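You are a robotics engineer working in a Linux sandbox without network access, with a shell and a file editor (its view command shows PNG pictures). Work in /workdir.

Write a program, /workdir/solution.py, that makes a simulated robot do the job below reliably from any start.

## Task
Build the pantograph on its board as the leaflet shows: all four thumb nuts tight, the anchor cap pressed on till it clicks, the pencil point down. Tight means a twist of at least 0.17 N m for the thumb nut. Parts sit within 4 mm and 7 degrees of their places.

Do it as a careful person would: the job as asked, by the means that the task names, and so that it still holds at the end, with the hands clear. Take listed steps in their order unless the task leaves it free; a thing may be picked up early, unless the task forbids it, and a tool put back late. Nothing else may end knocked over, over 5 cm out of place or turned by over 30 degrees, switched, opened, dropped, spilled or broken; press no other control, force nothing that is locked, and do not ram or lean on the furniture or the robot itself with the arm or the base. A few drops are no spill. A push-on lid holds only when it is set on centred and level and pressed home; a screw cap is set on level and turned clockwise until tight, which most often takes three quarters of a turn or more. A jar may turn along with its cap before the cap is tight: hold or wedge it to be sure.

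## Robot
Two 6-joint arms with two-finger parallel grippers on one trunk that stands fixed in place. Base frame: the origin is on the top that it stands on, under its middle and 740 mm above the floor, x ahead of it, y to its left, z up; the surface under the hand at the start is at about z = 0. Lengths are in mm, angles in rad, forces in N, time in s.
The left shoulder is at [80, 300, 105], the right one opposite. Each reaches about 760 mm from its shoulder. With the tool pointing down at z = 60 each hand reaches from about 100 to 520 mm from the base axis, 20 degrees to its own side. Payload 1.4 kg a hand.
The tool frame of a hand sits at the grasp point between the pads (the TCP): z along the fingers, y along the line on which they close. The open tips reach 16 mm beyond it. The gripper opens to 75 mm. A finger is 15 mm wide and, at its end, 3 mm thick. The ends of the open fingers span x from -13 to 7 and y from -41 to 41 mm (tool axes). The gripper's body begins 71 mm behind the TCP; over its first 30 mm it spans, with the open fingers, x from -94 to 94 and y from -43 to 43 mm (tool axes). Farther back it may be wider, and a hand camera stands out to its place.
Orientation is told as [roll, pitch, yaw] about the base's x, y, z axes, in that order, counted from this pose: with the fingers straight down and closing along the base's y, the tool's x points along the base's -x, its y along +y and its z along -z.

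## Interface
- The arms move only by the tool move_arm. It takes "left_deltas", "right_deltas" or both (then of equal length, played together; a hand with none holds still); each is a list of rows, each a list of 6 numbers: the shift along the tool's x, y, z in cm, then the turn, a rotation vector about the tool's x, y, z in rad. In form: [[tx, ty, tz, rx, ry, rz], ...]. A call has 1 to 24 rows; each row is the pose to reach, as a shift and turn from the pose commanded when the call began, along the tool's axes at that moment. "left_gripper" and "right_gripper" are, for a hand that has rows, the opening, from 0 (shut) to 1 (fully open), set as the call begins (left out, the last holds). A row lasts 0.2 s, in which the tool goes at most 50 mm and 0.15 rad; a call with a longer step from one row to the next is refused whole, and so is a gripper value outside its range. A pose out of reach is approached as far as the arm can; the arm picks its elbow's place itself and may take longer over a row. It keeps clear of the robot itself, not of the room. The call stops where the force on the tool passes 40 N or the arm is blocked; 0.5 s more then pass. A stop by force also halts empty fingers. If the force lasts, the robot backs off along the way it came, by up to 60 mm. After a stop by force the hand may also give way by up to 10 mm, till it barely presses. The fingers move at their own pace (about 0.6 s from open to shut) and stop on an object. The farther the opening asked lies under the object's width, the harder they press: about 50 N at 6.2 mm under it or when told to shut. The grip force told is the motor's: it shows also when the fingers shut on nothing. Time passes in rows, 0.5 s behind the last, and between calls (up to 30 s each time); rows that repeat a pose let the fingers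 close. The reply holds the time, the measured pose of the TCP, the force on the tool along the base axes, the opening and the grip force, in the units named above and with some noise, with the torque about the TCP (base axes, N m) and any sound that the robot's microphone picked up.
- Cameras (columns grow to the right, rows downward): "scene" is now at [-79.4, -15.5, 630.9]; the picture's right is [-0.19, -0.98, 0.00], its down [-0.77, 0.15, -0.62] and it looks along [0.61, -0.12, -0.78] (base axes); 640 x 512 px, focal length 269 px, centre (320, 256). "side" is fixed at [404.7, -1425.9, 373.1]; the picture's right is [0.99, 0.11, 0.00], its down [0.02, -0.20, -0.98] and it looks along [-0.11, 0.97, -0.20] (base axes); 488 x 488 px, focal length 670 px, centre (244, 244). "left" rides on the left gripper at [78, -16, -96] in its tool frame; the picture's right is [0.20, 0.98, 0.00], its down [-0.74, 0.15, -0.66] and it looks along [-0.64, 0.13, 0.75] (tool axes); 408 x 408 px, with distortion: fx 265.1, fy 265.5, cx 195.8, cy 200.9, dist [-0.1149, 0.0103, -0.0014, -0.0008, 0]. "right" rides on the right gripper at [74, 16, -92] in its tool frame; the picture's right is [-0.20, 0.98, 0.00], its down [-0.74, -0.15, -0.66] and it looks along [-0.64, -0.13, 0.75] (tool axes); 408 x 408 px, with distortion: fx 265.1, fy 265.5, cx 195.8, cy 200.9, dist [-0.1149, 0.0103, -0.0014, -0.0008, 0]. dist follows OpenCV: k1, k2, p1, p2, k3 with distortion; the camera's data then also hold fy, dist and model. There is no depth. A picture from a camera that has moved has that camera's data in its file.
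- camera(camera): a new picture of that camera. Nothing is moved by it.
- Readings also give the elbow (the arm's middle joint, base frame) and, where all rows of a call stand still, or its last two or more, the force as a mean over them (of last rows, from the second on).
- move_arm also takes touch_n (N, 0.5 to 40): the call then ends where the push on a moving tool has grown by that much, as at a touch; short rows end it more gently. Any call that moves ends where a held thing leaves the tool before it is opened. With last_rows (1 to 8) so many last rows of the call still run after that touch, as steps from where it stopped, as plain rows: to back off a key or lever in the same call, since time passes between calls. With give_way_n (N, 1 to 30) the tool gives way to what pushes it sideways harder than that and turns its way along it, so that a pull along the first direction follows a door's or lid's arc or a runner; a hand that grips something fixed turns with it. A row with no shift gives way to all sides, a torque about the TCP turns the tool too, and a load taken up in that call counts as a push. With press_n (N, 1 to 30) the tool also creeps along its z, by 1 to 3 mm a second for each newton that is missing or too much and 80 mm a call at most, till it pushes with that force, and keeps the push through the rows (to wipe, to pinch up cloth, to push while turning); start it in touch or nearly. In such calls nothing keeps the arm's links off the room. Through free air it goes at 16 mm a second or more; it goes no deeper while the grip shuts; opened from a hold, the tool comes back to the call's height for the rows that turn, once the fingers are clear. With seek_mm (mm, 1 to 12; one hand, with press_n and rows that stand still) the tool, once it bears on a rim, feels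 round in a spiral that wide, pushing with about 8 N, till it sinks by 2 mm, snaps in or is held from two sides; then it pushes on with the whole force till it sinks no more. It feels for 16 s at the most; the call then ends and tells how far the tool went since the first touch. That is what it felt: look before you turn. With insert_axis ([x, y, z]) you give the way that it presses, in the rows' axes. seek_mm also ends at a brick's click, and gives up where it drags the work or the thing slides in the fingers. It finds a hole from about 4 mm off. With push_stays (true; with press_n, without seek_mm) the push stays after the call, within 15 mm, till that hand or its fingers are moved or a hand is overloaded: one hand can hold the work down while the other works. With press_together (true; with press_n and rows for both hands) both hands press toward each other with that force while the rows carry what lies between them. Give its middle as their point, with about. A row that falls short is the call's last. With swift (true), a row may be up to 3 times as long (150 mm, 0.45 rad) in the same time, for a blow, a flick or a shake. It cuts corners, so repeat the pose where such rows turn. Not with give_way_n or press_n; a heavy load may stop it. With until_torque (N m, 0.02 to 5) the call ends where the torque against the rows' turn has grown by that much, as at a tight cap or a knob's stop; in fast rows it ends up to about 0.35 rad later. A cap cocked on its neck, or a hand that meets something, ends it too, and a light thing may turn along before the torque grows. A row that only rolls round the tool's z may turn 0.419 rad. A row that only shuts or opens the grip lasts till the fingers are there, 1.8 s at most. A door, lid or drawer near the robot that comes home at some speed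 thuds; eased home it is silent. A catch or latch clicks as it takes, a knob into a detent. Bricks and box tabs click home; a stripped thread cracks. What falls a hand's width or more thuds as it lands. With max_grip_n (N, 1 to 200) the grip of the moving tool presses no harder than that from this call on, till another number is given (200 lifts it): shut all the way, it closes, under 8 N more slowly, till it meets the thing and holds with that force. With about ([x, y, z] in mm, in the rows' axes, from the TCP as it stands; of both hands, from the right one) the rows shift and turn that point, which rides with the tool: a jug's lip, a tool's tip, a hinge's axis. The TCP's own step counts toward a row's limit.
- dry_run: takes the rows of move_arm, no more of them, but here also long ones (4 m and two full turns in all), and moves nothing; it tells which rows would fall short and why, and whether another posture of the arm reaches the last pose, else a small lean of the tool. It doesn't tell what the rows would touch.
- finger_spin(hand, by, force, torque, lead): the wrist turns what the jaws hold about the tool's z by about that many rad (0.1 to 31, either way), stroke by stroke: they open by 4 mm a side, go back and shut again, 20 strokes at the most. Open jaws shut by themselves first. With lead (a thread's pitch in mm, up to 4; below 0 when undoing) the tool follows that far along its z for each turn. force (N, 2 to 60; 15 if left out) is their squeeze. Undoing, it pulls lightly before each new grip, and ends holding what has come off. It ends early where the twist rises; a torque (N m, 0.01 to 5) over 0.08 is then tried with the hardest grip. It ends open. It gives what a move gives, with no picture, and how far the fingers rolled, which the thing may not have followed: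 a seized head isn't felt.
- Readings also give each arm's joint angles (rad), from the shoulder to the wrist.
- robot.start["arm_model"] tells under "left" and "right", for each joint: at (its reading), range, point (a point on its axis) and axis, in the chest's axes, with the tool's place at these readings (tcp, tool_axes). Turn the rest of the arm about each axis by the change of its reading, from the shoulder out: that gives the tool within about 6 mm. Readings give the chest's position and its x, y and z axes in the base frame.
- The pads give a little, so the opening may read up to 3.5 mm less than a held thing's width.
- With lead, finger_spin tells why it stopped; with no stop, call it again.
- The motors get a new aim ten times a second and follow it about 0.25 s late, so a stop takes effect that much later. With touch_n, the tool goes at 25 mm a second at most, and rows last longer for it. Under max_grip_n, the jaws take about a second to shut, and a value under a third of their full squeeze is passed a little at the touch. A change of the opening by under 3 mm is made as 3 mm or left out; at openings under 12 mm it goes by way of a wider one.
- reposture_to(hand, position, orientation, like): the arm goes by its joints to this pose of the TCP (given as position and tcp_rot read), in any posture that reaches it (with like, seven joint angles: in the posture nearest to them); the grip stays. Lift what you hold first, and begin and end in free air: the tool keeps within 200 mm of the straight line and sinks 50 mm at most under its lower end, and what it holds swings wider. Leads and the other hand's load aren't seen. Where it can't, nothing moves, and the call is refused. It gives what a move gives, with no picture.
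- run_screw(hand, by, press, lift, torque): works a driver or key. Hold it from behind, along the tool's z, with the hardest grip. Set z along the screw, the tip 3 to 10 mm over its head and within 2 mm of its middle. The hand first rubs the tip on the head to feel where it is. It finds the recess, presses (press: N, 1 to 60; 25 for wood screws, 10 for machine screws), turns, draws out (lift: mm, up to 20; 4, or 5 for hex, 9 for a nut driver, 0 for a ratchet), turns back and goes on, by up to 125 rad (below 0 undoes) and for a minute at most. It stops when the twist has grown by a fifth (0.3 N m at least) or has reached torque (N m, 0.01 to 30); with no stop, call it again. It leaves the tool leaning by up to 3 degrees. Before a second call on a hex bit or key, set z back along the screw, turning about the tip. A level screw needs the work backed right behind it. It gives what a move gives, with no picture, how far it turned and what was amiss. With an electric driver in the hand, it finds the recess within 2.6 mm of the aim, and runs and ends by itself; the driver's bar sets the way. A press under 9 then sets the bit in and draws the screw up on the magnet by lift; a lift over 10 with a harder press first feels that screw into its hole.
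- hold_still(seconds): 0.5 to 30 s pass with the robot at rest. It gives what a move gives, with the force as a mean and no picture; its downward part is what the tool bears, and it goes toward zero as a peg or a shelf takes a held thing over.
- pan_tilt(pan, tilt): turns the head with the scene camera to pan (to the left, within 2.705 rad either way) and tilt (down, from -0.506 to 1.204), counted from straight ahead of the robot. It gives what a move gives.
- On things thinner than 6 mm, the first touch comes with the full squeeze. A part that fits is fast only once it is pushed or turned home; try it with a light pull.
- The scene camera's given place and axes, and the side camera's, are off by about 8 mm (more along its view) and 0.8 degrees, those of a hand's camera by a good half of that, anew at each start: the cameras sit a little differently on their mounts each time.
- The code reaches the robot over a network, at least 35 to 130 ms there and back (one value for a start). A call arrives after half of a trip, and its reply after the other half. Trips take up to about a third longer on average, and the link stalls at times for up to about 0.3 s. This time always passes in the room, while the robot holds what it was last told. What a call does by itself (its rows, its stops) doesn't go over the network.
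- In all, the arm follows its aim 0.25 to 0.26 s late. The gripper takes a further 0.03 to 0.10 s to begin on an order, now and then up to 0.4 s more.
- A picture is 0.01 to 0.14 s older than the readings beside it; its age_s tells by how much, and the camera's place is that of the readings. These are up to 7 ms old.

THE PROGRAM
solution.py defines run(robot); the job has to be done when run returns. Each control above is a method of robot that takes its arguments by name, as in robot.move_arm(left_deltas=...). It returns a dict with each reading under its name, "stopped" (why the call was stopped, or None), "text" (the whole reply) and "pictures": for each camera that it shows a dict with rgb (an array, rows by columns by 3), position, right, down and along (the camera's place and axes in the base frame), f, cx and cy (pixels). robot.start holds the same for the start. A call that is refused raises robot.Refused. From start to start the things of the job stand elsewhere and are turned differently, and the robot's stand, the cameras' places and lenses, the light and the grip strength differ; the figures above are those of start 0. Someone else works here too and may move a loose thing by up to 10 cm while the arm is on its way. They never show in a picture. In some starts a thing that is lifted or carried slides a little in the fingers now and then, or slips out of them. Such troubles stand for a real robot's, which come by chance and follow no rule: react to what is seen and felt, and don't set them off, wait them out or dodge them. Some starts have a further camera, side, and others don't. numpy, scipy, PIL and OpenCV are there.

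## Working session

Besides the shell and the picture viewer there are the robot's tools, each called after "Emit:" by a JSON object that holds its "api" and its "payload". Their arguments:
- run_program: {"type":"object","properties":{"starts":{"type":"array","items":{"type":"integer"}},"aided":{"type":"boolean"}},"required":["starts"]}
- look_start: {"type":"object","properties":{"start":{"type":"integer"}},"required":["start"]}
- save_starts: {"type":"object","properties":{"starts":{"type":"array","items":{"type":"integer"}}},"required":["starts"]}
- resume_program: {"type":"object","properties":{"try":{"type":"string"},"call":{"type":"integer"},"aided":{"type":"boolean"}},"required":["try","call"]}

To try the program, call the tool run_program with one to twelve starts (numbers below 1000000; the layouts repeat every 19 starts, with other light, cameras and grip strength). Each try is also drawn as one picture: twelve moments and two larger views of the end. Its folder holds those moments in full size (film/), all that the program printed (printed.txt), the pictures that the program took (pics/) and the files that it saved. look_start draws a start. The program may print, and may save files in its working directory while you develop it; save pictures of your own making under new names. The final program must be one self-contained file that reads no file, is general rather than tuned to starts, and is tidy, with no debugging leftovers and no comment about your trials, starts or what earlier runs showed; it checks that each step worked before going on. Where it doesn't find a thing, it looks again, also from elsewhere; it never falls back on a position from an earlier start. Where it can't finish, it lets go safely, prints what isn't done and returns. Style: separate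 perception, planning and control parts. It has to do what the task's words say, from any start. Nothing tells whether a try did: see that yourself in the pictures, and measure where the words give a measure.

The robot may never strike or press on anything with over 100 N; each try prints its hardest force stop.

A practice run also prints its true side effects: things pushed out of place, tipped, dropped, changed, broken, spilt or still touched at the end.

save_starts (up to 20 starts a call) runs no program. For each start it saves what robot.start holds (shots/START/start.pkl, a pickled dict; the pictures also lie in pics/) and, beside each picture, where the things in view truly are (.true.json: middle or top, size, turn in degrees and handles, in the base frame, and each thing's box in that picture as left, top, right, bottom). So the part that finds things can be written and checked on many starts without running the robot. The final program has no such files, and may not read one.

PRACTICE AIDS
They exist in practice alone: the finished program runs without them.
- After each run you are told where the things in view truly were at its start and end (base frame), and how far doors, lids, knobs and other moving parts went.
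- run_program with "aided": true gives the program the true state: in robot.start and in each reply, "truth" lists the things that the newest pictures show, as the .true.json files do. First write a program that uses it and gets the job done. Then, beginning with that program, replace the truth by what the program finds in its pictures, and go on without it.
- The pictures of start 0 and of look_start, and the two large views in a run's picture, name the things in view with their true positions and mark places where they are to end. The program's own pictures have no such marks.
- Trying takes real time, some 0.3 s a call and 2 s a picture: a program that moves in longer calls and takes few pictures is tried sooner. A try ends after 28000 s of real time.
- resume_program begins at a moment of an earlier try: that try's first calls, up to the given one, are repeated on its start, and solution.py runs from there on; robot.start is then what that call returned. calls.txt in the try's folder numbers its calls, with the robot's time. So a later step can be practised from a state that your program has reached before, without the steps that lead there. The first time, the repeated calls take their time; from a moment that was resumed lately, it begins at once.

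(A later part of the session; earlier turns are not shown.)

```bash
cd /workdir; cat old/g_planning.py.old; cat dev/hooks.py dev/lib.py dev/s1.py dev/ed.py
```

```text
# ======================================================================================================
# Planning: keeping clear
# ======================================================================================================

HOUSING = housing_solids()
WORK_MARGIN = 0.04
HOUSING_POINTS = np.vstack([solid.edges[:, 0] for solid in HOUSING])


def gap_between(first, first_pose, second, second_pose, enough):
    """A lower bound of the distance between two solids, or enough if they lie farther apart."""
    relative = inverse(first_pose) @ second_pose
    middle = carry(relative, second.middle)
    if (first.planes[:, :3] @ middle + first.planes[:, 3]).max() > second.radius + enough:
        return enough
    gaps = [(carry(pose, np.vstack([b.vertices, b.edges[:, 0]])) @ a.planes[:, :3].T + a.planes[:, 3]).max(1).min()
            for a, b, pose in ((first, second, relative), (second, first, inverse(relative)))]
    return min(*gaps, enough)


class Obstacles:
    """All that stands on the table, but for some bodies."""

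    def __init__(self, world, spared=()):
        arms = list(world.arms.values())
        self.solids = [(solid, pose) for body in world.bodies
                       if body.known and body not in spared and not any(body.rides_on(arm) for arm in arms)
                       for pose in [world.pose(body)] for solid in body.solids if not solid.flat]
        self.middles = np.array([carry(pose, solid.middle) for solid, pose in self.solids]).reshape(-1, 3)
        self.radii = np.array([solid.radius for solid, _ in self.solids])
        self.tops = np.array([carry(pose, solid.vertices)[:, 2].max() for solid, pose in self.solids])

    def gap(self, moving, enough, floor=True):
        """The least distance of these (solid, pose) pairs from the obstacles and the table, up to enough."""
        for solid, pose in moving:
            low = carry(pose, solid.vertices)[:, 2].min()
            enough = min(enough, low) if floor else enough
            near = np.linalg.norm(self.middles - carry(pose, solid.middle), axis=1) < self.radii + solid.radius + enough
            for index in np.flatnonzero(near & (self.tops > low - enough)):
                enough = gap_between(*self.solids[index], solid, pose, enough)
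        return enough


def gripper_at(hand, tool, width):
    """The gripper's solids with their poses; the tips reach a little farther than they look."""
    return [(solid, tool @ shift(0, side * width / 2, TIP - FINGER[0, 0, 2] if solid is finger.solids[0] else 0))
            for finger, side in zip(hand.fingers, (1, -1)) for solid in finger.solids] + [(solid, tool) for solid in HOUSING]


def load_at(hand, tool):
    return [(solid, tool @ hand.held.pose) for solid in hand.held.solids if not solid.flat] if hand.held else []


def route(hand, goal, width):
    """Joint readings for a way to the goal: straight up, across at the lowest clear height, straight down."""
    obstacles, start = Obstacles(hand.world), hand.tool
    best = -np.inf, None
    for height in np.arange(min(start[2, 3], goal[2, 3]), 230, 15):
        over_start, over_goal = (shift(0, 0, max(height - pose[2, 3], 0)) @ pose for pose in (start, goal))
        try:
            up, down = hand.line(over_start), hand.line(over_goal, goal)[::-1] + [hand.nearest(goal)]
        except Setback:
            continue
        count = int(np.abs(up[-1] - down[0]).max() / 0.06) + 2
        tools = [hand.model.tool(joints) for joints in np.linspace(up[-1], down[0], count)]
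        gaps = [obstacles.gap(gripper_at(hand, tool, width) + load_at(hand, tool), 20) for tool in tools]
        wanted = np.minimum(18, 8 + 0.15 * np.linalg.norm(place_of(goal) - place_of(start)) + 20 * np.abs(up[-1] - down[0]).max())
        if min(gaps) >= wanted:
            return up, down
        best = max(best, (min(gaps), (up, down)), key=lambda pair: pair[0])
    if best[0] < 5:
        raise Setback(f'no clear way for the {hand.name} hand')
    return best[1]


def travel(hand, goal, width=None):
    """Takes the hand to a pose in free air."""
    up, down = route(hand, goal, max(hand.width, width or 0))
    legs = [hand.pace(up, STEADY * 1.5)] if np.abs(up[-1] - hand.joints).max() > 0.02 else []
    legs.append(hand.pace(down[:1], FAST, up[-1] if legs else None))
    if np.abs(down[-1] - down[0]).max() > 0.02:
        legs.append(hand.pace(down, STEADY * 1.5, down[0]))
    hand.follow(np.vstack(legs), width)
    hand.parked = False


def park(hand):
    """Raises the hand and swings it out to its own side."""
    if not hand.parked:
        travel(hand, forward(hand.name, np.array([1.45 * SIDE[hand.name], -0.2, 0.1, -0.3, 0, 0]))[0])
        hand.parked = True


# ======================================================================================================
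# Planning: which hand takes a part, and how
# ======================================================================================================

STEEPEST = 46 * DEG
PLAY_TO_GRIP = 14.0


class Grip:
    """A way to hold a part: the tool's pose in the part's axes."""

    def __init__(self, hold, azimuth, lean, cost):
        self.at, depth = hold
        depth = (depth - 7 * abs(np.sin(lean))) / np.cos(lean) if abs(lean) < STEEPEST else 4.0
        self.lean, self.cost = lean, cost
        self.pose = shift(*self.at) @ turn(Z * azimuth) @ turn(Y * lean) @ DOWN @ shift(0, 0, depth - TIP)


def grips_of(kind):
    if kind.width == BAR_WIDTH:
        azimuths = (0, 180) if kind.turns == 1 else (0,)
    else:
        azimuths = (0, 15, 30, 45) if kind.turns else (0,)
    grips = [Grip(hold, azimuth * DEG, lean * DEG, 0.3 * rank + abs(lean) / 10)
             for rank, hold in enumerate(kind.holds) for azimuth in azimuths for lean in (0, 10, -10, 20, -20, 30, -30)]
    return sorted(grips, key=lambda grip: grip.cost)


def equals_of(kind):
    """The turns about its own axis that leave a part as it was."""
    count = kind.turns or 24
    return [turn(Z * 2 * np.pi * k / count) for k in range(count)]


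def clear_of_foot(hand, tool):
    """Whether the gripper and the wrist keep off the arm's own foot."""
    radius = lambda points: np.linalg.norm((carry(tool, points) - arm_base(hand.name))[:, :2], axis=1).min()
    return radius(HOUSING_POINTS) > 82 and radius([(-44, 0, -166)]) > 145


def strain(hand, tool, headroom):
    """How awkward it is for the arm to work at a pose and up to headroom over it; infinite if it cannot."""
    if -tool[2, 2] < np.cos(STEEPEST) or not clear_of_foot(hand, tool):
        return np.inf
    if joint_margin(joints_for(hand.name, shift(0, 0, headroom) @ tool)) < -0.03:
        return np.inf
    low, high = (hand.model.joints_to_read(shift(0, 0, up) @ tool) for up in (0, headroom))
    margin = min(joint_margin(low), joint_margin(high))
    if margin < WORK_MARGIN:
        return np.inf
    return 0.1 / min(margin, 0.3) + 0.15 * low[5] ** 2 + max(low[1] - 0.8, 0) * 4


def best_stance(hand, obstacles, kind, pose, grip, headroom):
    """Among the part's equal poses, the one that suits the grip best: its cost, and that pose."""
    stances = [(strain(hand, pose @ equal @ grip.pose, headroom), pose @ equal) for equal in equals_of(kind)]
    best = np.inf, None
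    for cost, stance in sorted(stances, key=lambda pair: pair[0]):
        if cost < best[0]:
            gripper = gripper_at(hand, stance @ grip.pose, kind.width + PLAY_TO_GRIP)
            gap = obstacles.gap(gripper, 8, floor=False)
            low = min(carry(placed, solid.vertices)[:, 2].min() for solid, placed in gripper)
            cost += (8 - gap) * 0.15 if gap > 1.0 and low > 1.0 else np.inf
            best = min(best, (cost, stance), key=lambda pair: pair[0])
    return best


class Transfer:
    """A hand takes a part, seen in the pose source, with a grip and sets it down in the pose target."""

    def __init__(self, cost=np.inf, hand=None, grip=None, source=None, target=None):
        self.cost, self.hand, self.grip, self.source, self.target = cost, hand, grip, source, target


def best_transfer(bench, part, source, target, headroom):
    kind, obstacles, best = KINDS[part.name], Obstacles(bench.world, [part]), Transfer()
    for grip in grips_of(kind):
        for hand in bench.hands:
            if grip.cost < best.cost:
                taking, taken = best_stance(hand, obstacles, kind, source, grip, 12)
                if grip.cost + taking < best.cost:
                    setting, left = best_stance(hand, obstacles, kind, target, grip, headroom)
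                    if grip.cost + taking + setting < best.cost:
                        best = Transfer(grip.cost + taking + setting, hand, grip, taken, left)
    return best


# ---------------------------------------------------------------- development hooks
import pickle, sys, time, os
np.set_printoptions(precision=2, suppress=True, linewidth=200)
DEV = dict(t=0.0, n=0, fits=[], calls=0, moves=[], draw=True, t0=time.process_time())
def say(*a):
    with open('log.txt', 'a') as f: print('%6.1f c%d' % (DEV['t'], DEV['calls']), *a, file=f)
def tell(*a):
    say(*a); print('%.0f' % DEV['t'], *a, flush=True)
class Counting:
    def __init__(s, robot): s.r = robot; s.start = robot.start; s.Refused = robot.Refused
    def __getattr__(s, name):
        f = getattr(s.r, name)
        def call(**k):
            o = f(**k); DEV['calls'] += 1
            if 't' in o: DEV['t'] = o['t']
            if 'truth' in o: DEV['truth'] = o['truth']
            DEV['last'] = o
            return o
        return call
def log_move(hand, before, chunk):
    DEV['moves'].append((DEV['t'], hand.name, before[0], before[1], np.array(chunk), hand.joints.copy(), np.r_[hand.reply[hand.name + '_contact_force'], hand.reply[hand.name + '_torque']]))
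    if hand.reply['stopped']: say('STOPPED', hand.reply['text'][-300:])
def log_fit(view, body, pose, cov, fit):
    DEV['fits'].append((body, pose, cov, fit))
def overlay(view, items, scale=2):
    im = (255 * (((view.image - 10) / 255).clip(0, 1)) ** .8).astype(np.uint8)[..., ::-1]
    im = cv2.resize(im, None, fx=scale, fy=scale, interpolation=cv2.INTER_CUBIC)
    for body, pose in items:
        o = Outline(view, body, pose)
        if len(o.points) < 1: continue
        seen, found, off, n = o.measure(pose, 2); px = o.trace(pose)[0]
        for p, s, f, d in zip(px, seen, found, off):
            if s: cv2.circle(im, tuple((((p + .5) * scale - .5) * 8).round().astype(int).tolist()), 6, (0, 255, 0) if f and abs(d) < .9 else (0, 0, 255), -1, shift=3)
    return im[::-1, ::-1].copy() if im.shape[0] == im.shape[1] else im
def log_look(bench, hand, view, fits):
    DEV['n'] += 1
    txt = []
    W = bench.world; ix = W.bodies.index
    DEV.setdefault('looks', []).append(dict(call=DEV['calls'], info=view.info, cam=ix(view.camera), hand=hand and hand.name, tool=hand and hand.tool, held=hand and hand.held and ix(hand.held),
        bodies=[(b.name, W.pose(b) if b.known else None, ix(b.parent) if isinstance(b.parent, Body) else None) for b in W.bodies],
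        fits=[(ix(b), p, c, f.pose, f.support, f.expected) for b, p, c, f in DEV['fits']], truth=DEV.get('truth')))
    for body, pose, cov, fit in DEV['fits']:
        if fit.expected > 8:
            d = twist_of(inverse(pose) @ fit.pose)
            txt.append('%s%s %.0f q%.2f d%.1f/%.0f' % ('' if fit.good else '!', body.name.replace('pantograph ', '').replace(' ', '_'), fit.expected, fit.quality, np.linalg.norm(d[:3]), 1000 * np.linalg.norm(d[3:])))
    DEV['fits'] = []
    say('  look %d %s:' % (DEV['calls'], hand.name[0] if hand else 's'), '; '.join(txt))
    if DEV['draw']:
        cv2.imwrite('o%04d.jpg' % DEV['calls'], overlay(view, [(b, view.pose_of(b)) for b in fits]), [cv2.IMWRITE_JPEG_QUALITY, 88])
def from_truth(bench, truth):
    tr = {t['name']: t for t in truth}
    def tp(t, z=0): return shift(t['centre'][0], t['centre'][1], z) @ turn(Z * t['yaw'] * DEG)
    W = bench.world; C = spread(.5, .5, .05, 1e-4, 1e-4, .4 * DEG)
    W.put(bench.board, None, tp(tr['pantograph board']), C); W.put(bench.rack, None, tp(tr['bar board']), C)
    W.put(bench.tray, None, tp(tr['thick pencil']) @ shift(-28, -76, 0), spread(2, 2, .05, 1e-4, 1e-4, 1 * DEG))
    for t in truth:
        if t['name'] in KINDS and t['tilt'] < 3:
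            z = t['foot_top_z'][0]; parent = None if z < 2 else bench.rack if 'bar' in t['name'] else bench.tray
            bench.add_part(t['name'], parent, inverse(W.pose(parent)) @ tp(t, z), spread(2, 2, .3, 1e-3, 1e-3, 2 * DEG if KINDS[t['name']].turns else 0))
def true_offsets(name, site):
    tr = DEV.get('truth', []); b = [t for t in tr if t['name'] == 'pantograph board']
    if not b: return None
    B = shift(*b[0]['centre'][:2], 0) @ turn(Z * b[0]['yaw'] * DEG); p = carry(B, [*SITES[site], 0])
    c = [t for t in tr if t['name'] == name]
    if not c: return None
    t = min(c, key=lambda t: np.linalg.norm(np.array(t['centre'][:2]) - p[:2]))
    return 'true off %s z %s tilt %s yaw %s board %s %s' % ((np.array(t['centre'][:2]) - p[:2]).round(1), t['foot_top_z'], t['tilt'], t['yaw'] - b[0]['yaw'], b[0]['centre'][:2], b[0]['yaw'])
class _P(pickle.Pickler):
    def persistent_id(s, o):
        if isinstance(o, Counting): return ('robot',)
        if isinstance(o, type) and globals().get(o.__name__) is o and o.__module__ == __name__: return ('class', o.__name__)
class _U(pickle.Unpickler):
    def persistent_load(s, p): return s.robot if p[0] == 'robot' else globals()[p[1]]
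def checkpoint(state):
    with open('state%d.pkl' % DEV['calls'], 'wb') as f: _P(f).dump((state, DEV['calls'], DEV['t']))
    pickle.dump(DEV['moves'], open('moves.pkl', 'wb')); pickle.dump(DEV.get('looks'), open('looks.pkl', 'wb'))
    say('CHECKPOINT', DEV['calls'], 'cpu %.0f' % (time.process_time() - DEV['t0']))
def restore(robot, path):
    u = _U(open(path, 'rb')); u.robot = robot; state, DEV['calls'], DEV['t'] = u.load()
    bench = state if isinstance(state, Bench) else state.bench
    for p in bench.parts: p.solids = KINDS[p.name].solids
    bench.board.solids, bench.rack.solids, bench.tray.solids = board_solids(), rack_solids(), tray_solids()
    for h in bench.hands:
        h.palm.solids = palm_solids()
        for f, s in zip(h.fingers, (1, -1)): f.solids = finger_solids(s)
    return state
import glob,pickle,sys,time
for f in sorted(glob.glob('/workdir/src/[a-y]_*.py')): exec(compile(open(f).read(),f,'exec'))
np.set_printoptions(precision=2,suppress=True,linewidth=200)
def cam_pose(c):
    T=shift(*c['position']);R=np.array([c['right'],c['down'],c['along']]).T;u,_,vt=np.linalg.svd(R);T[:3,:3]=u@vt;return T
def draw(view,items,scale=2,rot=True,gamma=.8):
    im=(255*(((view.image-10)/255).clip(0,1))**gamma).astype(np.uint8)[...,::-1]
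    im=cv2.resize(im,None,fx=scale,fy=scale,interpolation=cv2.INTER_CUBIC)
    for body,pose in items:
        o=Outline(view,body,pose)
        if len(o.points)<1: continue
        seen,found,off,n=o.measure(pose,2);px=o.trace(pose)[0]
        for p,s,f,d in zip(px,seen,found,off):
            if s: cv2.circle(im,tuple((((p+.5)*scale-.5)*8).round().astype(int).tolist()),8,(0,255,0) if f and abs(d)<.9 else (0,0,255),-1,shift=3)
    return im[::-1,::-1].copy() if rot and im.shape[0]==im.shape[1] else im
def grid(ims,cols,out='/workdir/tmp/s.png'):
    H=max(i.shape[0] for i in ims);W=max(i.shape[1] for i in ims);rows=(len(ims)+cols-1)//cols
    S=np.zeros((rows*H,cols*W,3),np.uint8)
    for k,i in enumerate(ims): S[k//cols*H:k//cols*H+i.shape[0],k%cols*W:k%cols*W+i.shape[1]]=i
    cv2.imwrite(out,S)
def label(im,t): cv2.putText(im,t,(3,13),0,.45,(0,0,255),1);return im
class ShapeStats:
    """per-solid shift and stretch (mm at the solid's rim) that the pictures ask for; the pose per picture is free within cov"""
    def __init__(s): s.d={}
    def add(s,view,body,pose,cov,reach=3,key=None,skip_resting=True):
        o=Outline(view,body,pose)
        if len(o.points)<6: return
        seen,found,off,n=o.measure(pose,reach);M=np.einsum('ni,nij->nj',n,o.motion(pose));ns=len(body.solids)
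        A=np.zeros((len(off),ns*6))
        for i,so in enumerate(o.dev[0]):
            k=body.solids.index(so);half=np.maximum(np.ptp(so.vertices,axis=0)/2,1e-3)
            A[i,6*k:6*k+3]=M[i,:3];A[i,6*k+3:6*k+6]=M[i,:3]*(o.points[i]-so.middle)/half
            if so.flat: A[i,6*k+2]=A[i,6*k+5]=0
        ok=found&~(o.dev[1]&skip_resting)
        s.d.setdefault(key or body.name,(body,[]))[1].append((A[ok],M[ok],off[ok],cov))
    def report(s):
        for name,(body,L) in s.d.items():
            x=np.zeros(L[0][0].shape[1]);ps=[np.zeros(6) for _ in L]
            for sc in(2,1,.7,.5,.5):
                H=np.eye(len(x))*4;g=np.zeros(len(x));rs=[];st=[]
                for (A,M,off,cov),p in zip(L,ps):
                    r=off-A@x-M@p;w=1/(1+(r/sc)**2)/.5**2;rs.append(r)
                    Hi=np.linalg.inv(M.T@(M*w[:,None])+np.linalg.inv(cov+np.eye(6)*1e-10));Bm=A.T@(M*w[:,None])
                    H+=A.T@(A*w[:,None])-Bm@Hi@Bm.T;g+=A.T@(w*off)-Bm@Hi@(M.T@(w*off));st.append((Hi,w))
                x=np.linalg.solve(H,g);ps=[Hi@(M.T@(w*(off-A@x))) for (A,M,off,cov),(Hi,w) in zip(L,st)]
            AA=np.vstack([l[0] for l in L]);r=np.concatenate(rs);print(name,len(L),'pictures')
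            for k,so in enumerate(body.solids):
                m=np.abs(AA[:,6*k:6*k+3]).sum(1)>0
                if m.sum()>10: print('  ',k,MATERIALS[so.material],so.middle.round(1),'n',m.sum(),'shift',x[6*k:6*k+3],'grow',x[6*k+3:6*k+6],'mad %.2f'%np.median(np.abs(r[m])))
exec(compile(open('/workdir/dev/hooks.py').read(),'hooks','exec'))
import json
def load_state(path): return _load(path)
def _load(path):
    u=_U(open(path,'rb'));u.robot=None;return u.load()[0]
def load_pic(run,call,cam):
    f=glob.glob(f'/workdir/runs/{run}/pics/*{call:03d}_{cam}.png')[0];p=json.load(open(f[:-4]+'.json'));p['rgb']=cv2.imread(f)[...,::-1].copy();return p
_PICS={}
def looks(run): return {l['call']:dict(l,run=run) for l in pickle.load(open(f'/workdir/runs/{run}/looks.pkl','rb'))}
def picture_of(l):
    if l['run'] not in _PICS:
        _PICS[l['run']]={}
        for f in sorted(glob.glob(f"/workdir/runs/{l['run']}/pics/*.json")):
            j=json.load(open(f))
            if 'position' in j: _PICS[l['run']][tuple(j['position']),j.get('age_s'),tuple(j['along'])]=f[:-5]+'.png'
    i=l['info'];return dict(i,rgb=cv2.imread(_PICS[l['run']][tuple(np.array(i['position']).tolist()),i.get('age_s'),tuple(np.array(i['along']).tolist())])[...,::-1].copy())
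def solids_for(name,k,state):
    if name=='finger': state['f']=-state.get('f',-1);return finger_solids(state['f'])
    if name in KINDS: return KINDS[name].solids
    f={'palm':palm_solids,'pantograph board':board_solids,'bar board':rack_solids,'pivot board':tray_solids}.get(name)
    return f() if f else []
_SOL={}
def rebuild(l):
    W=World();st={}
    for k,(n,p,par) in enumerate(l['bodies']):
        if (n,k) not in _SOL: _SOL[n,k]=solids_for(n,k,st)
        W.add(n,_SOL[n,k],None,p)
    for b,(n,p,par) in zip(W.bodies,l['bodies']):
        if par is not None and p is not None: b.parent=W.bodies[par];b.pose=inverse(l['bodies'][par][1])@p
    return W,View(W,W.bodies[l['cam']],picture_of(l))
exec(open('/workdir/dev/lib.py').read())
class R: pass
def load(s):
    st=pickle.load(open(f'/workdir/shots/{s}/start.pkl','rb'));r=R();r.start=st
    tr={}
    for f in glob.glob(f'/workdir/shots/{s}/pics/*.true.json'):
        j=json.load(open(f));j=j if isinstance(j,list) else j.get('things',j)
        for t in j: tr[t['name'],tuple(t['centre'])]=t
    return r,list(tr.values())
if __name__=='__main__':
  for s in range(19):
    r,tr=load(s);b=Bench(r);from_truth(b,tr);W=b.world;p=r.start['pictures']['scene']
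    cam=W.add('camera',[],None,camera_pose(p),spread(5,5,8,.008,.008,.008));v=View(W,cam,p)
    for k in range(2):
        for B in b.boards: f=b.measure(v,B)
    px=np.stack(np.meshgrid(np.arange(640.),np.arange(512.)),-1).reshape(-1,2);rays=v.rays(px)
    d,h,m=v.cast(rays,[(o,v.pose_of(o)) for o in W.bodies if o.known and o.solids and o.name not in('finger','palm')])
    P=carry(W.pose(cam),rays*d[:,None]).reshape(512,640,3);m=m.reshape(512,640)
    ref=np.median(v.tones[(P[...,0]>100)&(P[...,0]<160)&(abs(P[...,1])<140)],0)
    out=[]
    for n in('walnut','pine','beech','brass','black','red','blue','paper'):
        k=cv2.erode((m==MATERIALS.index(n)).astype(np.uint8),np.ones((3,3)))>0
        out.append('%s %s'%(n[:3],' '.join('%d'%x for x in 100*np.median(v.tones[k]-ref,0))) if k.sum()>2 else '')
    L=[t for t in tr if 'leaf' in t['name'] or 'sheet' in t['name'] or 'instr' in t['name']]
    print(s,ref.round(2),' | '.join(out))
  print({t['name'] for t in tr})
def sub(p,*pairs):
    p='/workdir/'+p;s=open(p).read()
    for a,b in pairs:
        assert s.count(a)==1,(p,a,s.count(a));s=s.replace(a,b)
    open(p,'w').write(s)
def cut(p,start,end,new):
    p='/workdir/'+p;s=open(p).read();assert s.count(start)==1,(start,s.count(start));a=s.index(start);b=s.index(end,a+1) if end else len(s)
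    open(p,'w').write(s[:a]+new+s[b:])
```

```bash
cd /workdir; cat exp/common.py exp/e4.py exp/e6.py exp/spin.py exp/e7.py exp/e8.py; cat dev/s2.py; ls runs
```

```text
S6 = np.array([1, 1, 1, 1e3, 1e3, 1e3])
def bring(bench, part, seat, entry, tol):
    tr = best_transfer(bench, part, bench.pose(part), bench.pose(bench.board) @ seat, entry + 7)
    tell('plan', part.name, '%.1f' % tr.cost, tr.hand and (tr.hand.name, tr.grip.lean, tr.grip.at))
    hand = tr.hand; seat = inverse(bench.pose(bench.board)) @ tr.target
    take(bench, part, tr)
    if 'pencil' in part.name: hand.glide(shift(0, 0, 25) @ hand.tool, SLOW)
    travel(hand, shift(0, 0, entry + 20) @ bench.pose(bench.board) @ seat @ inverse(part.pose)); bench.world.doubt(part, spread(.3, .3, .3, .005, .005, .005)); bench.look(hand, part)
    hand.glide(tool_for(bench, part, bench.board, seat, entry + 4))
    gap = line_up(bench, hand, bench.board, seat, entry, np.array(tol), [part] * ('bar' in part.name))
    return hand, seat, gap
def report(bench, part, seat, site, what): tell(what, offset_from(bench, part, bench.board, seat) * S6, true_offsets(part.name, site))
def finish(bench, hand, part, seat, site):
    let_go(bench, hand, bench.board)
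    bench.unsettle(bench.board, 1, .005); bench.world.doubt(part, spread(.7, .7, .5, .01, .01, .02))
    bench.look(hand, part); report(bench, part, seat, site, 'released'); checkpoint(bench)
def bar_seat(a, b, z, mid=0.5):
    a, b = np.array(SITES[a]), np.array(SITES[b]); d = b - a
    return shift(*(a + d * mid), z) @ turn(Z * np.arctan2(d[1], d[0]))
def run(robot):
    robot = Counting(robot); bench = restore(robot, '/workdir/runs/021_start0/state281.pkl'); get = lambda n: [p for p in bench.parts if p.name == n and p.parent is not bench.board]
    try:
        part = get('thumb nut')[0]
        hand, seat, gap = bring(bench, part, shift(*SITES['tracer'], 45), 8, [.35, .35, 1.5, .015, .015, .5])
        checkpoint(bench)
        hand.sink(gap + 4, place_of(part.pose), 1.5)
        report(bench, part, seat, 'tracer', 'sunk'); bench.look(hand, part); checkpoint(bench)
        for k in range(3):
            o = robot.finger_spin(hand=hand.name, by=6.28, force=15, torque=0.25, lead=1.0)
            hand.note(o); tell(o['text'][o['text'].index('head pan'):][30:], true_offsets(part.name, 'tracer'), [t['yaw'] for t in o['truth'] if 'nut' in t['name']])
            bench.look(hand)
    finally:
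        checkpoint(bench)
def about(centre, angle, drop=0.0): return shift(*centre) @ turn(Z * angle) @ shift(*-centre) @ shift(0, 0, -drop)
def arc(hand, tool, centre, angle, drop, step=0.12):
    n = int(abs(angle) / step) + 1
    s = np.r_[0.4, np.ones(n - 1), 0.6]; s = np.cumsum(s) / s.sum()
    return np.array([hand.model.joints_to_read(about(centre, angle * k, drop * k) @ tool) for k in s])
def nutinfo(hand, site):
    r = hand.reply; lag = (hand.aim - hand.joints) * 1e3
    return true_offsets('thumb nut', site), 'F', np.array(r[hand.name + '_contact_force']), 'T', np.array(r[hand.name + '_torque']), 'lag', lag.round(0), 'w', hand.width, hand.squeeze, r.get('sound'), r['stopped']
def run(robot):
    robot = Counting(robot); bench = restore(robot, '/workdir/runs/023_start0/state349.pkl'); hand = bench.hands[1]; part = [p for p in bench.parts if 'nut' in p.name and p.parent is bench.board][0]; site = 'tracer'; W = bench.world
    try:
        pass
        for k in range(10):
            centre = place_of(bench.pose(part)); angle = -1.7 - hand.joints[5]
            path = arc(hand, hand.tool, centre, angle, -angle / 6.28 * 1.25)
            path[:, 1] += 0.006
            aims = hand.leading(path); hand.send(aims + aims[-1:])
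            tell('stroke %d %.0f' % (k, angle / DEG), *nutinfo(hand, site))
            say('err', hand.error_at(hand.model.tool(path[-1]), Z * 10)[0] * S6)
            hand.relax(39, rows=2)
            W.doubt(part, spread(.5, .5, 1, .01, .01, 0)); bench.unsettle(bench.board, 1, .005); bench.look(hand, part)
            say('open', offset_from(bench, part, bench.board, shift(*SITES[site], 45)) * S6, true_offsets('thumb nut', site))
            centre = place_of(bench.pose(part))
            yaw = yaw_of(hand.tool @ DOWN); grip = lambda yaw: shift(*(place_of(bench.pose(part)) + Z * (4.5 + TIP))) @ turn(Z * yaw) @ DOWN
            back = 1.7 - hand.joints[5]
            hand.follow(arc(hand, grip(yaw), centre, back, 0)); bench.look(hand, part)
            say('back err', hand.error_at(grip(yaw + back), Z * 10)[0] * S6)
            hand.trim(grip(yaw + back), Z * 10, np.array([.6, .6, 1, .015, .015, .3])); bench.look(hand, part)
            hand.set_width(0, max_grip_n=20); hand.set_width(0)
            say('shut', *nutinfo(hand, site)); checkpoint(bench)
    finally:
        checkpoint(bench)
def about(centre, angle, drop=0.0): return shift(*centre) @ turn(Z * angle) @ shift(*-centre) @ shift(0, 0, -drop)
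def arc(hand, tool, centre, angle, drop, step=0.12):
    n = int(abs(angle) / step) + 1
    s = np.r_[0.4, np.ones(n - 1), 0.6]; s = np.cumsum(s) / s.sum()
    return np.array([hand.model.joints_to_read(about(centre, angle * k, drop * k) @ tool) for k in s])
def nutinfo(hand, site):
    r = hand.reply; lag = (hand.aim - hand.joints) * 1e3
    return true_offsets('thumb nut', site), 'F', np.array(r[hand.name + '_contact_force']), 'T', np.array(r[hand.name + '_torque']), 'lag', lag.round(0), 'w', hand.width, hand.squeeze, r.get('sound'), r['stopped']
def yaws(): 
    return [(t['name'][:6], t['yaw'], t['tilt']) for t in DEV['truth'] if t['name'] in ('tracer pivot', 'pantograph board') or (t['name'] == 'thumb nut' and t['centre'][2] > 45) or t['name'] == 'short bar']
def run(robot):
    robot = Counting(robot); bench = restore(robot, '/workdir/runs/024_start0/state445.pkl'); hand = bench.hands[1]; part = [p for p in bench.parts if 'nut' in p.name and p.parent is bench.board][0]; site = 'tracer'; W = bench.world
    try:
        hand.set_width(0, max_grip_n=200); centre = place_of(bench.pose(part)); tool = hand.tool; done = 0
        for angle in [-100] + [-6] * 18:
            path = arc(hand, about(centre, done * DEG) @ tool, centre, angle * DEG, 0); done += angle
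            aims = hand.leading(path); hand.send(aims + aims[-1:])
            r = hand.reply; T = r['right_torque'][2]; bench.look(hand)
            tell(done, 'Tz %.2f' % T, 'lag %.0f' % ((hand.aim - hand.joints)[5] * 1e3), 'F', np.array(r['right_contact_force']), [y[1] for y in yaws()], r['text'].split('head pan')[1][25:].strip())
            if T > 0.75: break
    finally:
        checkpoint(bench)
KP = np.array([80, 80, 80, 10, 10, 10.])
def tail(r): return r['text'].split('head pan')[1][25:].strip()
def run(robot):
    robot = Counting(robot); bench = restore(robot, '/workdir/runs/021_start0/state281.pkl'); get = lambda n: [p for p in bench.parts if p.name == n and p.parent is not bench.board]
    try:
        part = get('anchor cap')[0]
        hand, seat, gap = bring(bench, part, shift(*SITES['anchor'], 37), 9, [.35, .35, 1.5, .015, .015, .5])
        checkpoint(bench)
        hand.sink(gap + 6, place_of(part.pose), 1.5)
        report(bench, part, seat, 'anchor', 'sunk'); bench.look(hand, part); checkpoint(bench)
        q0 = hand.joints.copy(); rates = hand.error_at(hand.tool, place_of(part.pose))[1]; last = 0
        for f in (5, 10, 15, 20, 25, 30, 35):
            aims = [q0 - rates[2] / 1000 * x / KP for x in np.linspace(last, f, 3)[1:]]; last = f
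            hand.send(aims + aims[-1:] * 2); r = hand.reply
            tell(f, 'F', np.array(r[hand.name + '_contact_force']), 'dq', ((hand.joints - q0) * 1e3).round(), true_offsets(part.name, 'anchor'), tail(r), [k for k in r if 'left' not in k and 'right' not in k] if 'lick' in r['text'] else '')
            if 'lick' in r['text']: break
        hand.send(list(np.linspace(hand.aim, hand.joints, 4)[1:]))
        finish(bench, hand, part, seat, 'anchor')
        part = get('thick pencil')[0]
        hand, seat, gap = bring(bench, part, shift(*SITES['pencil'], 18), 41, [.6, .6, 1.5, .015, .015, .5])
        checkpoint(bench)
        hand.sink(gap + 8, place_of(part.pose)); report(bench, part, seat, 'pencil', 'entered'); bench.look(hand, part)
        for h in (22, 12, 2):
            hand.glide(tool_for(bench, part, bench.board, seat, h), 12); report(bench, part, seat, 'pencil', 'lowered'); bench.look(hand, part); tell(hand.reply[hand.name + '_contact_force'], tail(hand.reply))
        hand.sink(offset_from(bench, part, bench.board, seat)[2], place_of(part.pose), 2); report(bench, part, seat, 'pencil', 'sunk')
        finish(bench, hand, part, seat, 'pencil')
    finally:
        checkpoint(bench)
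__name__='x';exec(open('/workdir/dev/s1.py').read())
import collections
c=collections.Counter()
for s in range(19):
    r,tr=load(s);c.update({t['name'] for t in tr})
    b=[t for t in tr if t['name']=='pantograph board'][0];B=shift(*b['centre'][:2],0)@turn(Z*b['yaw']*DEG)
    L=[t for t in tr if 'leaf' in t['name']];D=[t for t in tr if 'drape' in t['name']]
    sm=np.array([t['centre'][:2] for t in tr if t['name'] in KINDS and 'bar' not in t['name']]);d=np.linalg.norm(sm[:,None]-sm,axis=2)+np.eye(len(sm))*999
    print(s,len(sm),'%.0f'%d.min(),[(carry(inverse(B),t['centre']).round().tolist(),round(t['yaw']-b['yaw']),t.get('size'),t.get('foot_top_z')) for t in L],[t.get('foot_top_z') for t in D])
print(c)
002_start3
003_start3
004_start3
005_start0
006_start0
007_start0
007_start6
008_start11
008_start13
008_start7
008_start8
009_start13
009_start7
009_start8
010_start0
011_start1
011_start17
011_start2
011_start4
011_start5
011_start9
012_start0
013_start0
013_start2
013_start5
014_start0
015_start0
016_start0
016_start19
017_start0
018_start0
019_start0
020_start0
021_start0
022_start0
023_start0
024_start0
025_start0
026_start0
```

View /workdir/start0/pics/000_scene.png

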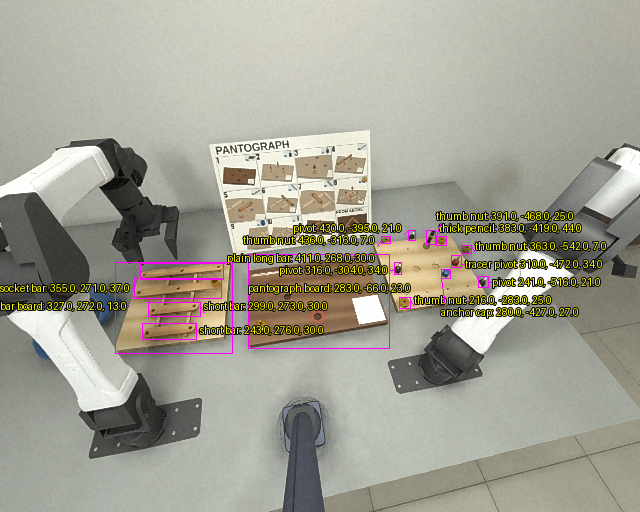

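```bash
cd /workdir; cat exp/e3.py exp/e5.py; grep -v "look" runs/025_start0/log.txt | cut -c1-150 | head -24; grep -v "  look" runs/021_start0/log.txt | grep -v "line up\|glide error" | cut -c1-220 | tail -32
```

```text
S6 = np.array([1, 1, 1, 1e3, 1e3, 1e3])
def bring(bench, part, seat, entry, tol):
    tr = best_transfer(bench, part, bench.pose(part), bench.pose(bench.board) @ shift(0, 0, 0) @ seat)
    tell('plan', part.name, '%.1f' % tr.cost, tr.hand and (tr.hand.name, tr.grip.lean, tr.grip.at))
    hand = tr.hand; seat = inverse(bench.pose(bench.board)) @ tr.target
    take(bench, part, tr)
    if 'pencil' in part.name: hand.glide(shift(0, 0, 25) @ hand.tool, SLOW)
    travel(hand, shift(0, 0, entry + 20) @ bench.pose(bench.board) @ seat @ inverse(part.pose)); bench.world.doubt(part, spread(.3, .3, .3, .005, .005, .005)); bench.look(hand, part)
    hand.glide(tool_for(bench, part, bench.board, seat, entry + 4))
    gap = line_up(bench, hand, bench.board, seat, entry, np.array(tol), [part] * ('bar' in part.name))
    return hand, seat, gap
def report(bench, part, seat, site, what): tell(what, offset_from(bench, part, bench.board, seat) * S6, true_offsets(part.name, site))
def finish(bench, hand, part, seat, site):
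    let_go(bench, hand, bench.board)
    bench.unsettle(bench.board, 1, .005); bench.world.doubt(part, spread(.7, .7, .5, .01, .01, .02))
    bench.look(hand, part); report(bench, part, seat, site, 'released'); checkpoint(bench)
def bar_seat(a, b, z, mid=0.5):
    a, b = np.array(SITES[a]), np.array(SITES[b]); d = b - a
    return shift(*(a + d * mid), z) @ turn(Z * np.arctan2(d[1], d[0]))
def run(robot):
    robot = Counting(robot); bench = Bench(robot); from_truth(bench, robot.start['truth']); get = lambda n: [p for p in bench.parts if p.name == n and p.parent is not bench.board]
    try:
        for h in bench.hands: bench.look(h)
        for site in ('left', 'top', 'right', 'tracer'):
            part = get('pivot' if site != 'tracer' else 'tracer pivot')[0]
            hand, seat, gap = bring(bench, part, shift(*SITES[site], BOARD_TOP - POCKET_DEPTH), POCKET_DEPTH, [.35, .35, 1.5, .02, .02, .015])
            hand.sink(gap + POCKET_DEPTH, place_of(part.pose), 1.5)
            say('sunk', offset_from(bench, part, bench.board, seat) * S6, true_offsets(part.name, site))
            finish(bench, hand, part, seat, site)
        for name, seat, site in [('plain long bar', bar_seat('anchor', 'top', SEAT), 'left'), ('short bar', bar_seat('tracer', 'right', SEAT), 'right'),
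                                 ('socket bar', bar_seat('top', 'pencil', SEAT + 8), 'right'), ('short bar', bar_seat('left', 'tracer', SEAT + 8), 'left')]:
            part = get(name)[0]; entry = 53 - seat[2, 3]
            hand, seat, gap = bring(bench, part, seat, entry, [.4, .4, 1.5, .012, .012, .005])
            hand.sink(gap + 4, place_of(part.pose))
            report(bench, part, seat, site, 'entered')
            bench.look(hand, part)
            hand.glide(tool_for(bench, part, bench.board, seat, 2), 12)
            report(bench, part, seat, site, 'lowered')
            bench.look(hand, part)
            hand.sink(offset_from(bench, part, bench.board, seat)[2], place_of(part.pose), 1.5)
            say('sunk', offset_from(bench, part, bench.board, seat) * S6, true_offsets(part.name, site))
            finish(bench, hand, part, seat, site)
    finally:
        checkpoint(bench)
def run(robot):
    robot = Counting(robot); bench = Bench(robot); hand = bench.hands[1]; name = hand.name
    q = np.array([-0.3, 0.1, 0.15, -0.25, 0, 0]); pose = forward(name, q)[0]
    hand.note(robot.reposture_to(hand=name, position=place_of(pose).tolist(), orientation=Rotation.from_matrix((pose @ DOWN)[:3, :3]).as_euler('xyz').tolist()))
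    out = []; shown = set()
    for az in (0.0, -0.7, 0.6):
      for lean in (0, 15):
        for roll in (0, 60, 110, -60, -110):
            res = []
            for z in (20, 75):
                lo, hi = 60, 230
                for it in range(5):
                    r = (lo + hi) / 2
                    T = shift(*(arm_base(name) * [1, 1, 0])) @ turn(Z * az) @ shift(r, 0, z) @ turn(Y * lean * DEG) @ turn(Z * roll * DEG) @ DOWN
                    d = twist_of(inverse(pose) @ T) * [.1, .1, .1, 1, 1, 1]
                    o = robot.dry_run(right_deltas=[d.tolist()]); t = o['text']
                    bad = 'short' in t and 'no row' not in t.lower() and 'none' not in t.lower()
                    key = ''.join(c for c in t if not c.isdigit())[:150]
                    if key not in shown and len(shown) < 6: shown.add(key); print(repr(t[:400]))
                    out.append((az, lean, roll, z, r, t, joints_for(name, T)))
                    if bad: lo = r
                    else: hi = r
                res.append(round(hi))
            say(az, lean, roll, res)
    pickle.dump(out, open('dry.pkl', 'wb'))
 654.3 c448 -100 Tz 0.10 lag -17 F [1.5 2.  1.6] [-91.0, 23.0, -46.0, -136.0, 24.0] 
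 655.9 c450 -106 Tz 0.08 lag -18 F [2.8 3.9 1.1] [-91.0, 23.0, -46.0, -136.0, 18.0] 
 657.5 c452 -112 Tz 0.07 lag -14 F [2.5 3.9 2.5] [-91.0, 23.0, -46.0, -136.0, 12.0] 
 659.1 c454 -118 Tz 0.11 lag -21 F [3.9 3.2 1.8] [-91.0, 23.0, -46.0, -136.0, 6.0] 
 660.7 c456 -124 Tz 0.06 lag -20 F [3.4 4.2 1.9] [-91.0, 23.0, -46.0, -136.0, 0.0] 
 662.3 c458 -130 Tz 0.11 lag -20 F [2.6 3.6 2. ] [-91.0, 23.0, -46.0, -136.0, -6.0] 
 664.0 c460 -136 Tz 0.11 lag -24 F [3.2 1.9 2.7] [-91.0, 23.0, -46.0, -136.0, -11.0] 
 665.7 c462 -142 Tz 0.09 lag -21 F [2.8 2.7 2.2] [-91.0, 23.0, -46.0, -135.0, -18.0] 
 667.4 c464 -148 Tz 0.10 lag -22 F [3.6 3.  2.2] [-91.0, 22.0, -47.0, -136.0, -23.0] 
 669.0 c466 -154 Tz 0.15 lag -27 F [3.2 3.5 2.2] [-91.0, 22.0, -47.0, -136.0, -29.0] 
 670.5 c468 -160 Tz 0.14 lag -23 F [2.4 4.4 1.7] [-91.0, 22.0, -47.0, -136.0, -35.0] 
 672.0 c470 -166 Tz 0.21 lag -35 F [2.4 3.5 1.5] [-91.0, 22.0, -47.0, -136.0, -40.0] 
 673.7 c472 -172 Tz 0.27 lag -37 F [3.3 2.5 1.9] [-91.0, 22.0, -47.0, -136.0, -46.0] 
 675.2 c474 -178 Tz 0.36 lag -36 F [5.  3.2 2.6] [-91.0, 22.0, -47.0, -136.0, -52.0] 
 676.7 c476 -184 Tz 0.38 lag -50 F [3.7 3.2 1.8] [-91.0, 21.0, -47.0, -137.0, -57.0] 
 678.1 c478 -190 Tz 0.43 lag -53 F [2.5 2.  0.9] [-91.0, 21.0, -48.0, -137.0, -62.0] 
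 679.6 c480 -196 Tz 0.47 lag -56 F [2.8 3.  2. ] [-91.0, 21.0, -48.0, -137.0, -68.0] 
 681.1 c482 -202 Tz 0.49 lag -65 F [3.8 3.4 0.9] [-91.0, 21.0, -48.0, -137.0, -73.0] 
 682.5 c484 -208 Tz 0.55 lag -67 F [3.4 3.1 1.4] [-91.0, 21.0, -48.0, -137.0, -79.0] 
 682.5 c484 CHECKPOINT 484 cpu 5
 307.6 c247 plan short bar 1.5 ('left', 0.0, (0, 0, 4.0))
 325.3 c259 gripped 21.1 50.3 [-0.48  0.28  0.2  -0.5  -0.02  0.48]
 325.3 c259 in hand [ 0.88 -0.37  0.36 -1.48  0.52  3.26]
 327.5 c261 in hand [ 0.78 -0.03  0.28  0.14  2.67  1.86]
 348.9 c281 released [ -1.29  -0.36  -0.38 -10.25  15.12  -3.13] true off [-35.2 -34.1] z [37.0, 45.0] tilt 0 yaw -45.0 board [283.0, -66.0] -91.0
 348.9 c281 CHECKPOINT 281 cpu 4
 348.9 c281 plan thumb nut 1.4 ('right', 0.0, (0, 0, 9.5))
 374.0 c289 CHECKPOINT 289 cpu 5
```

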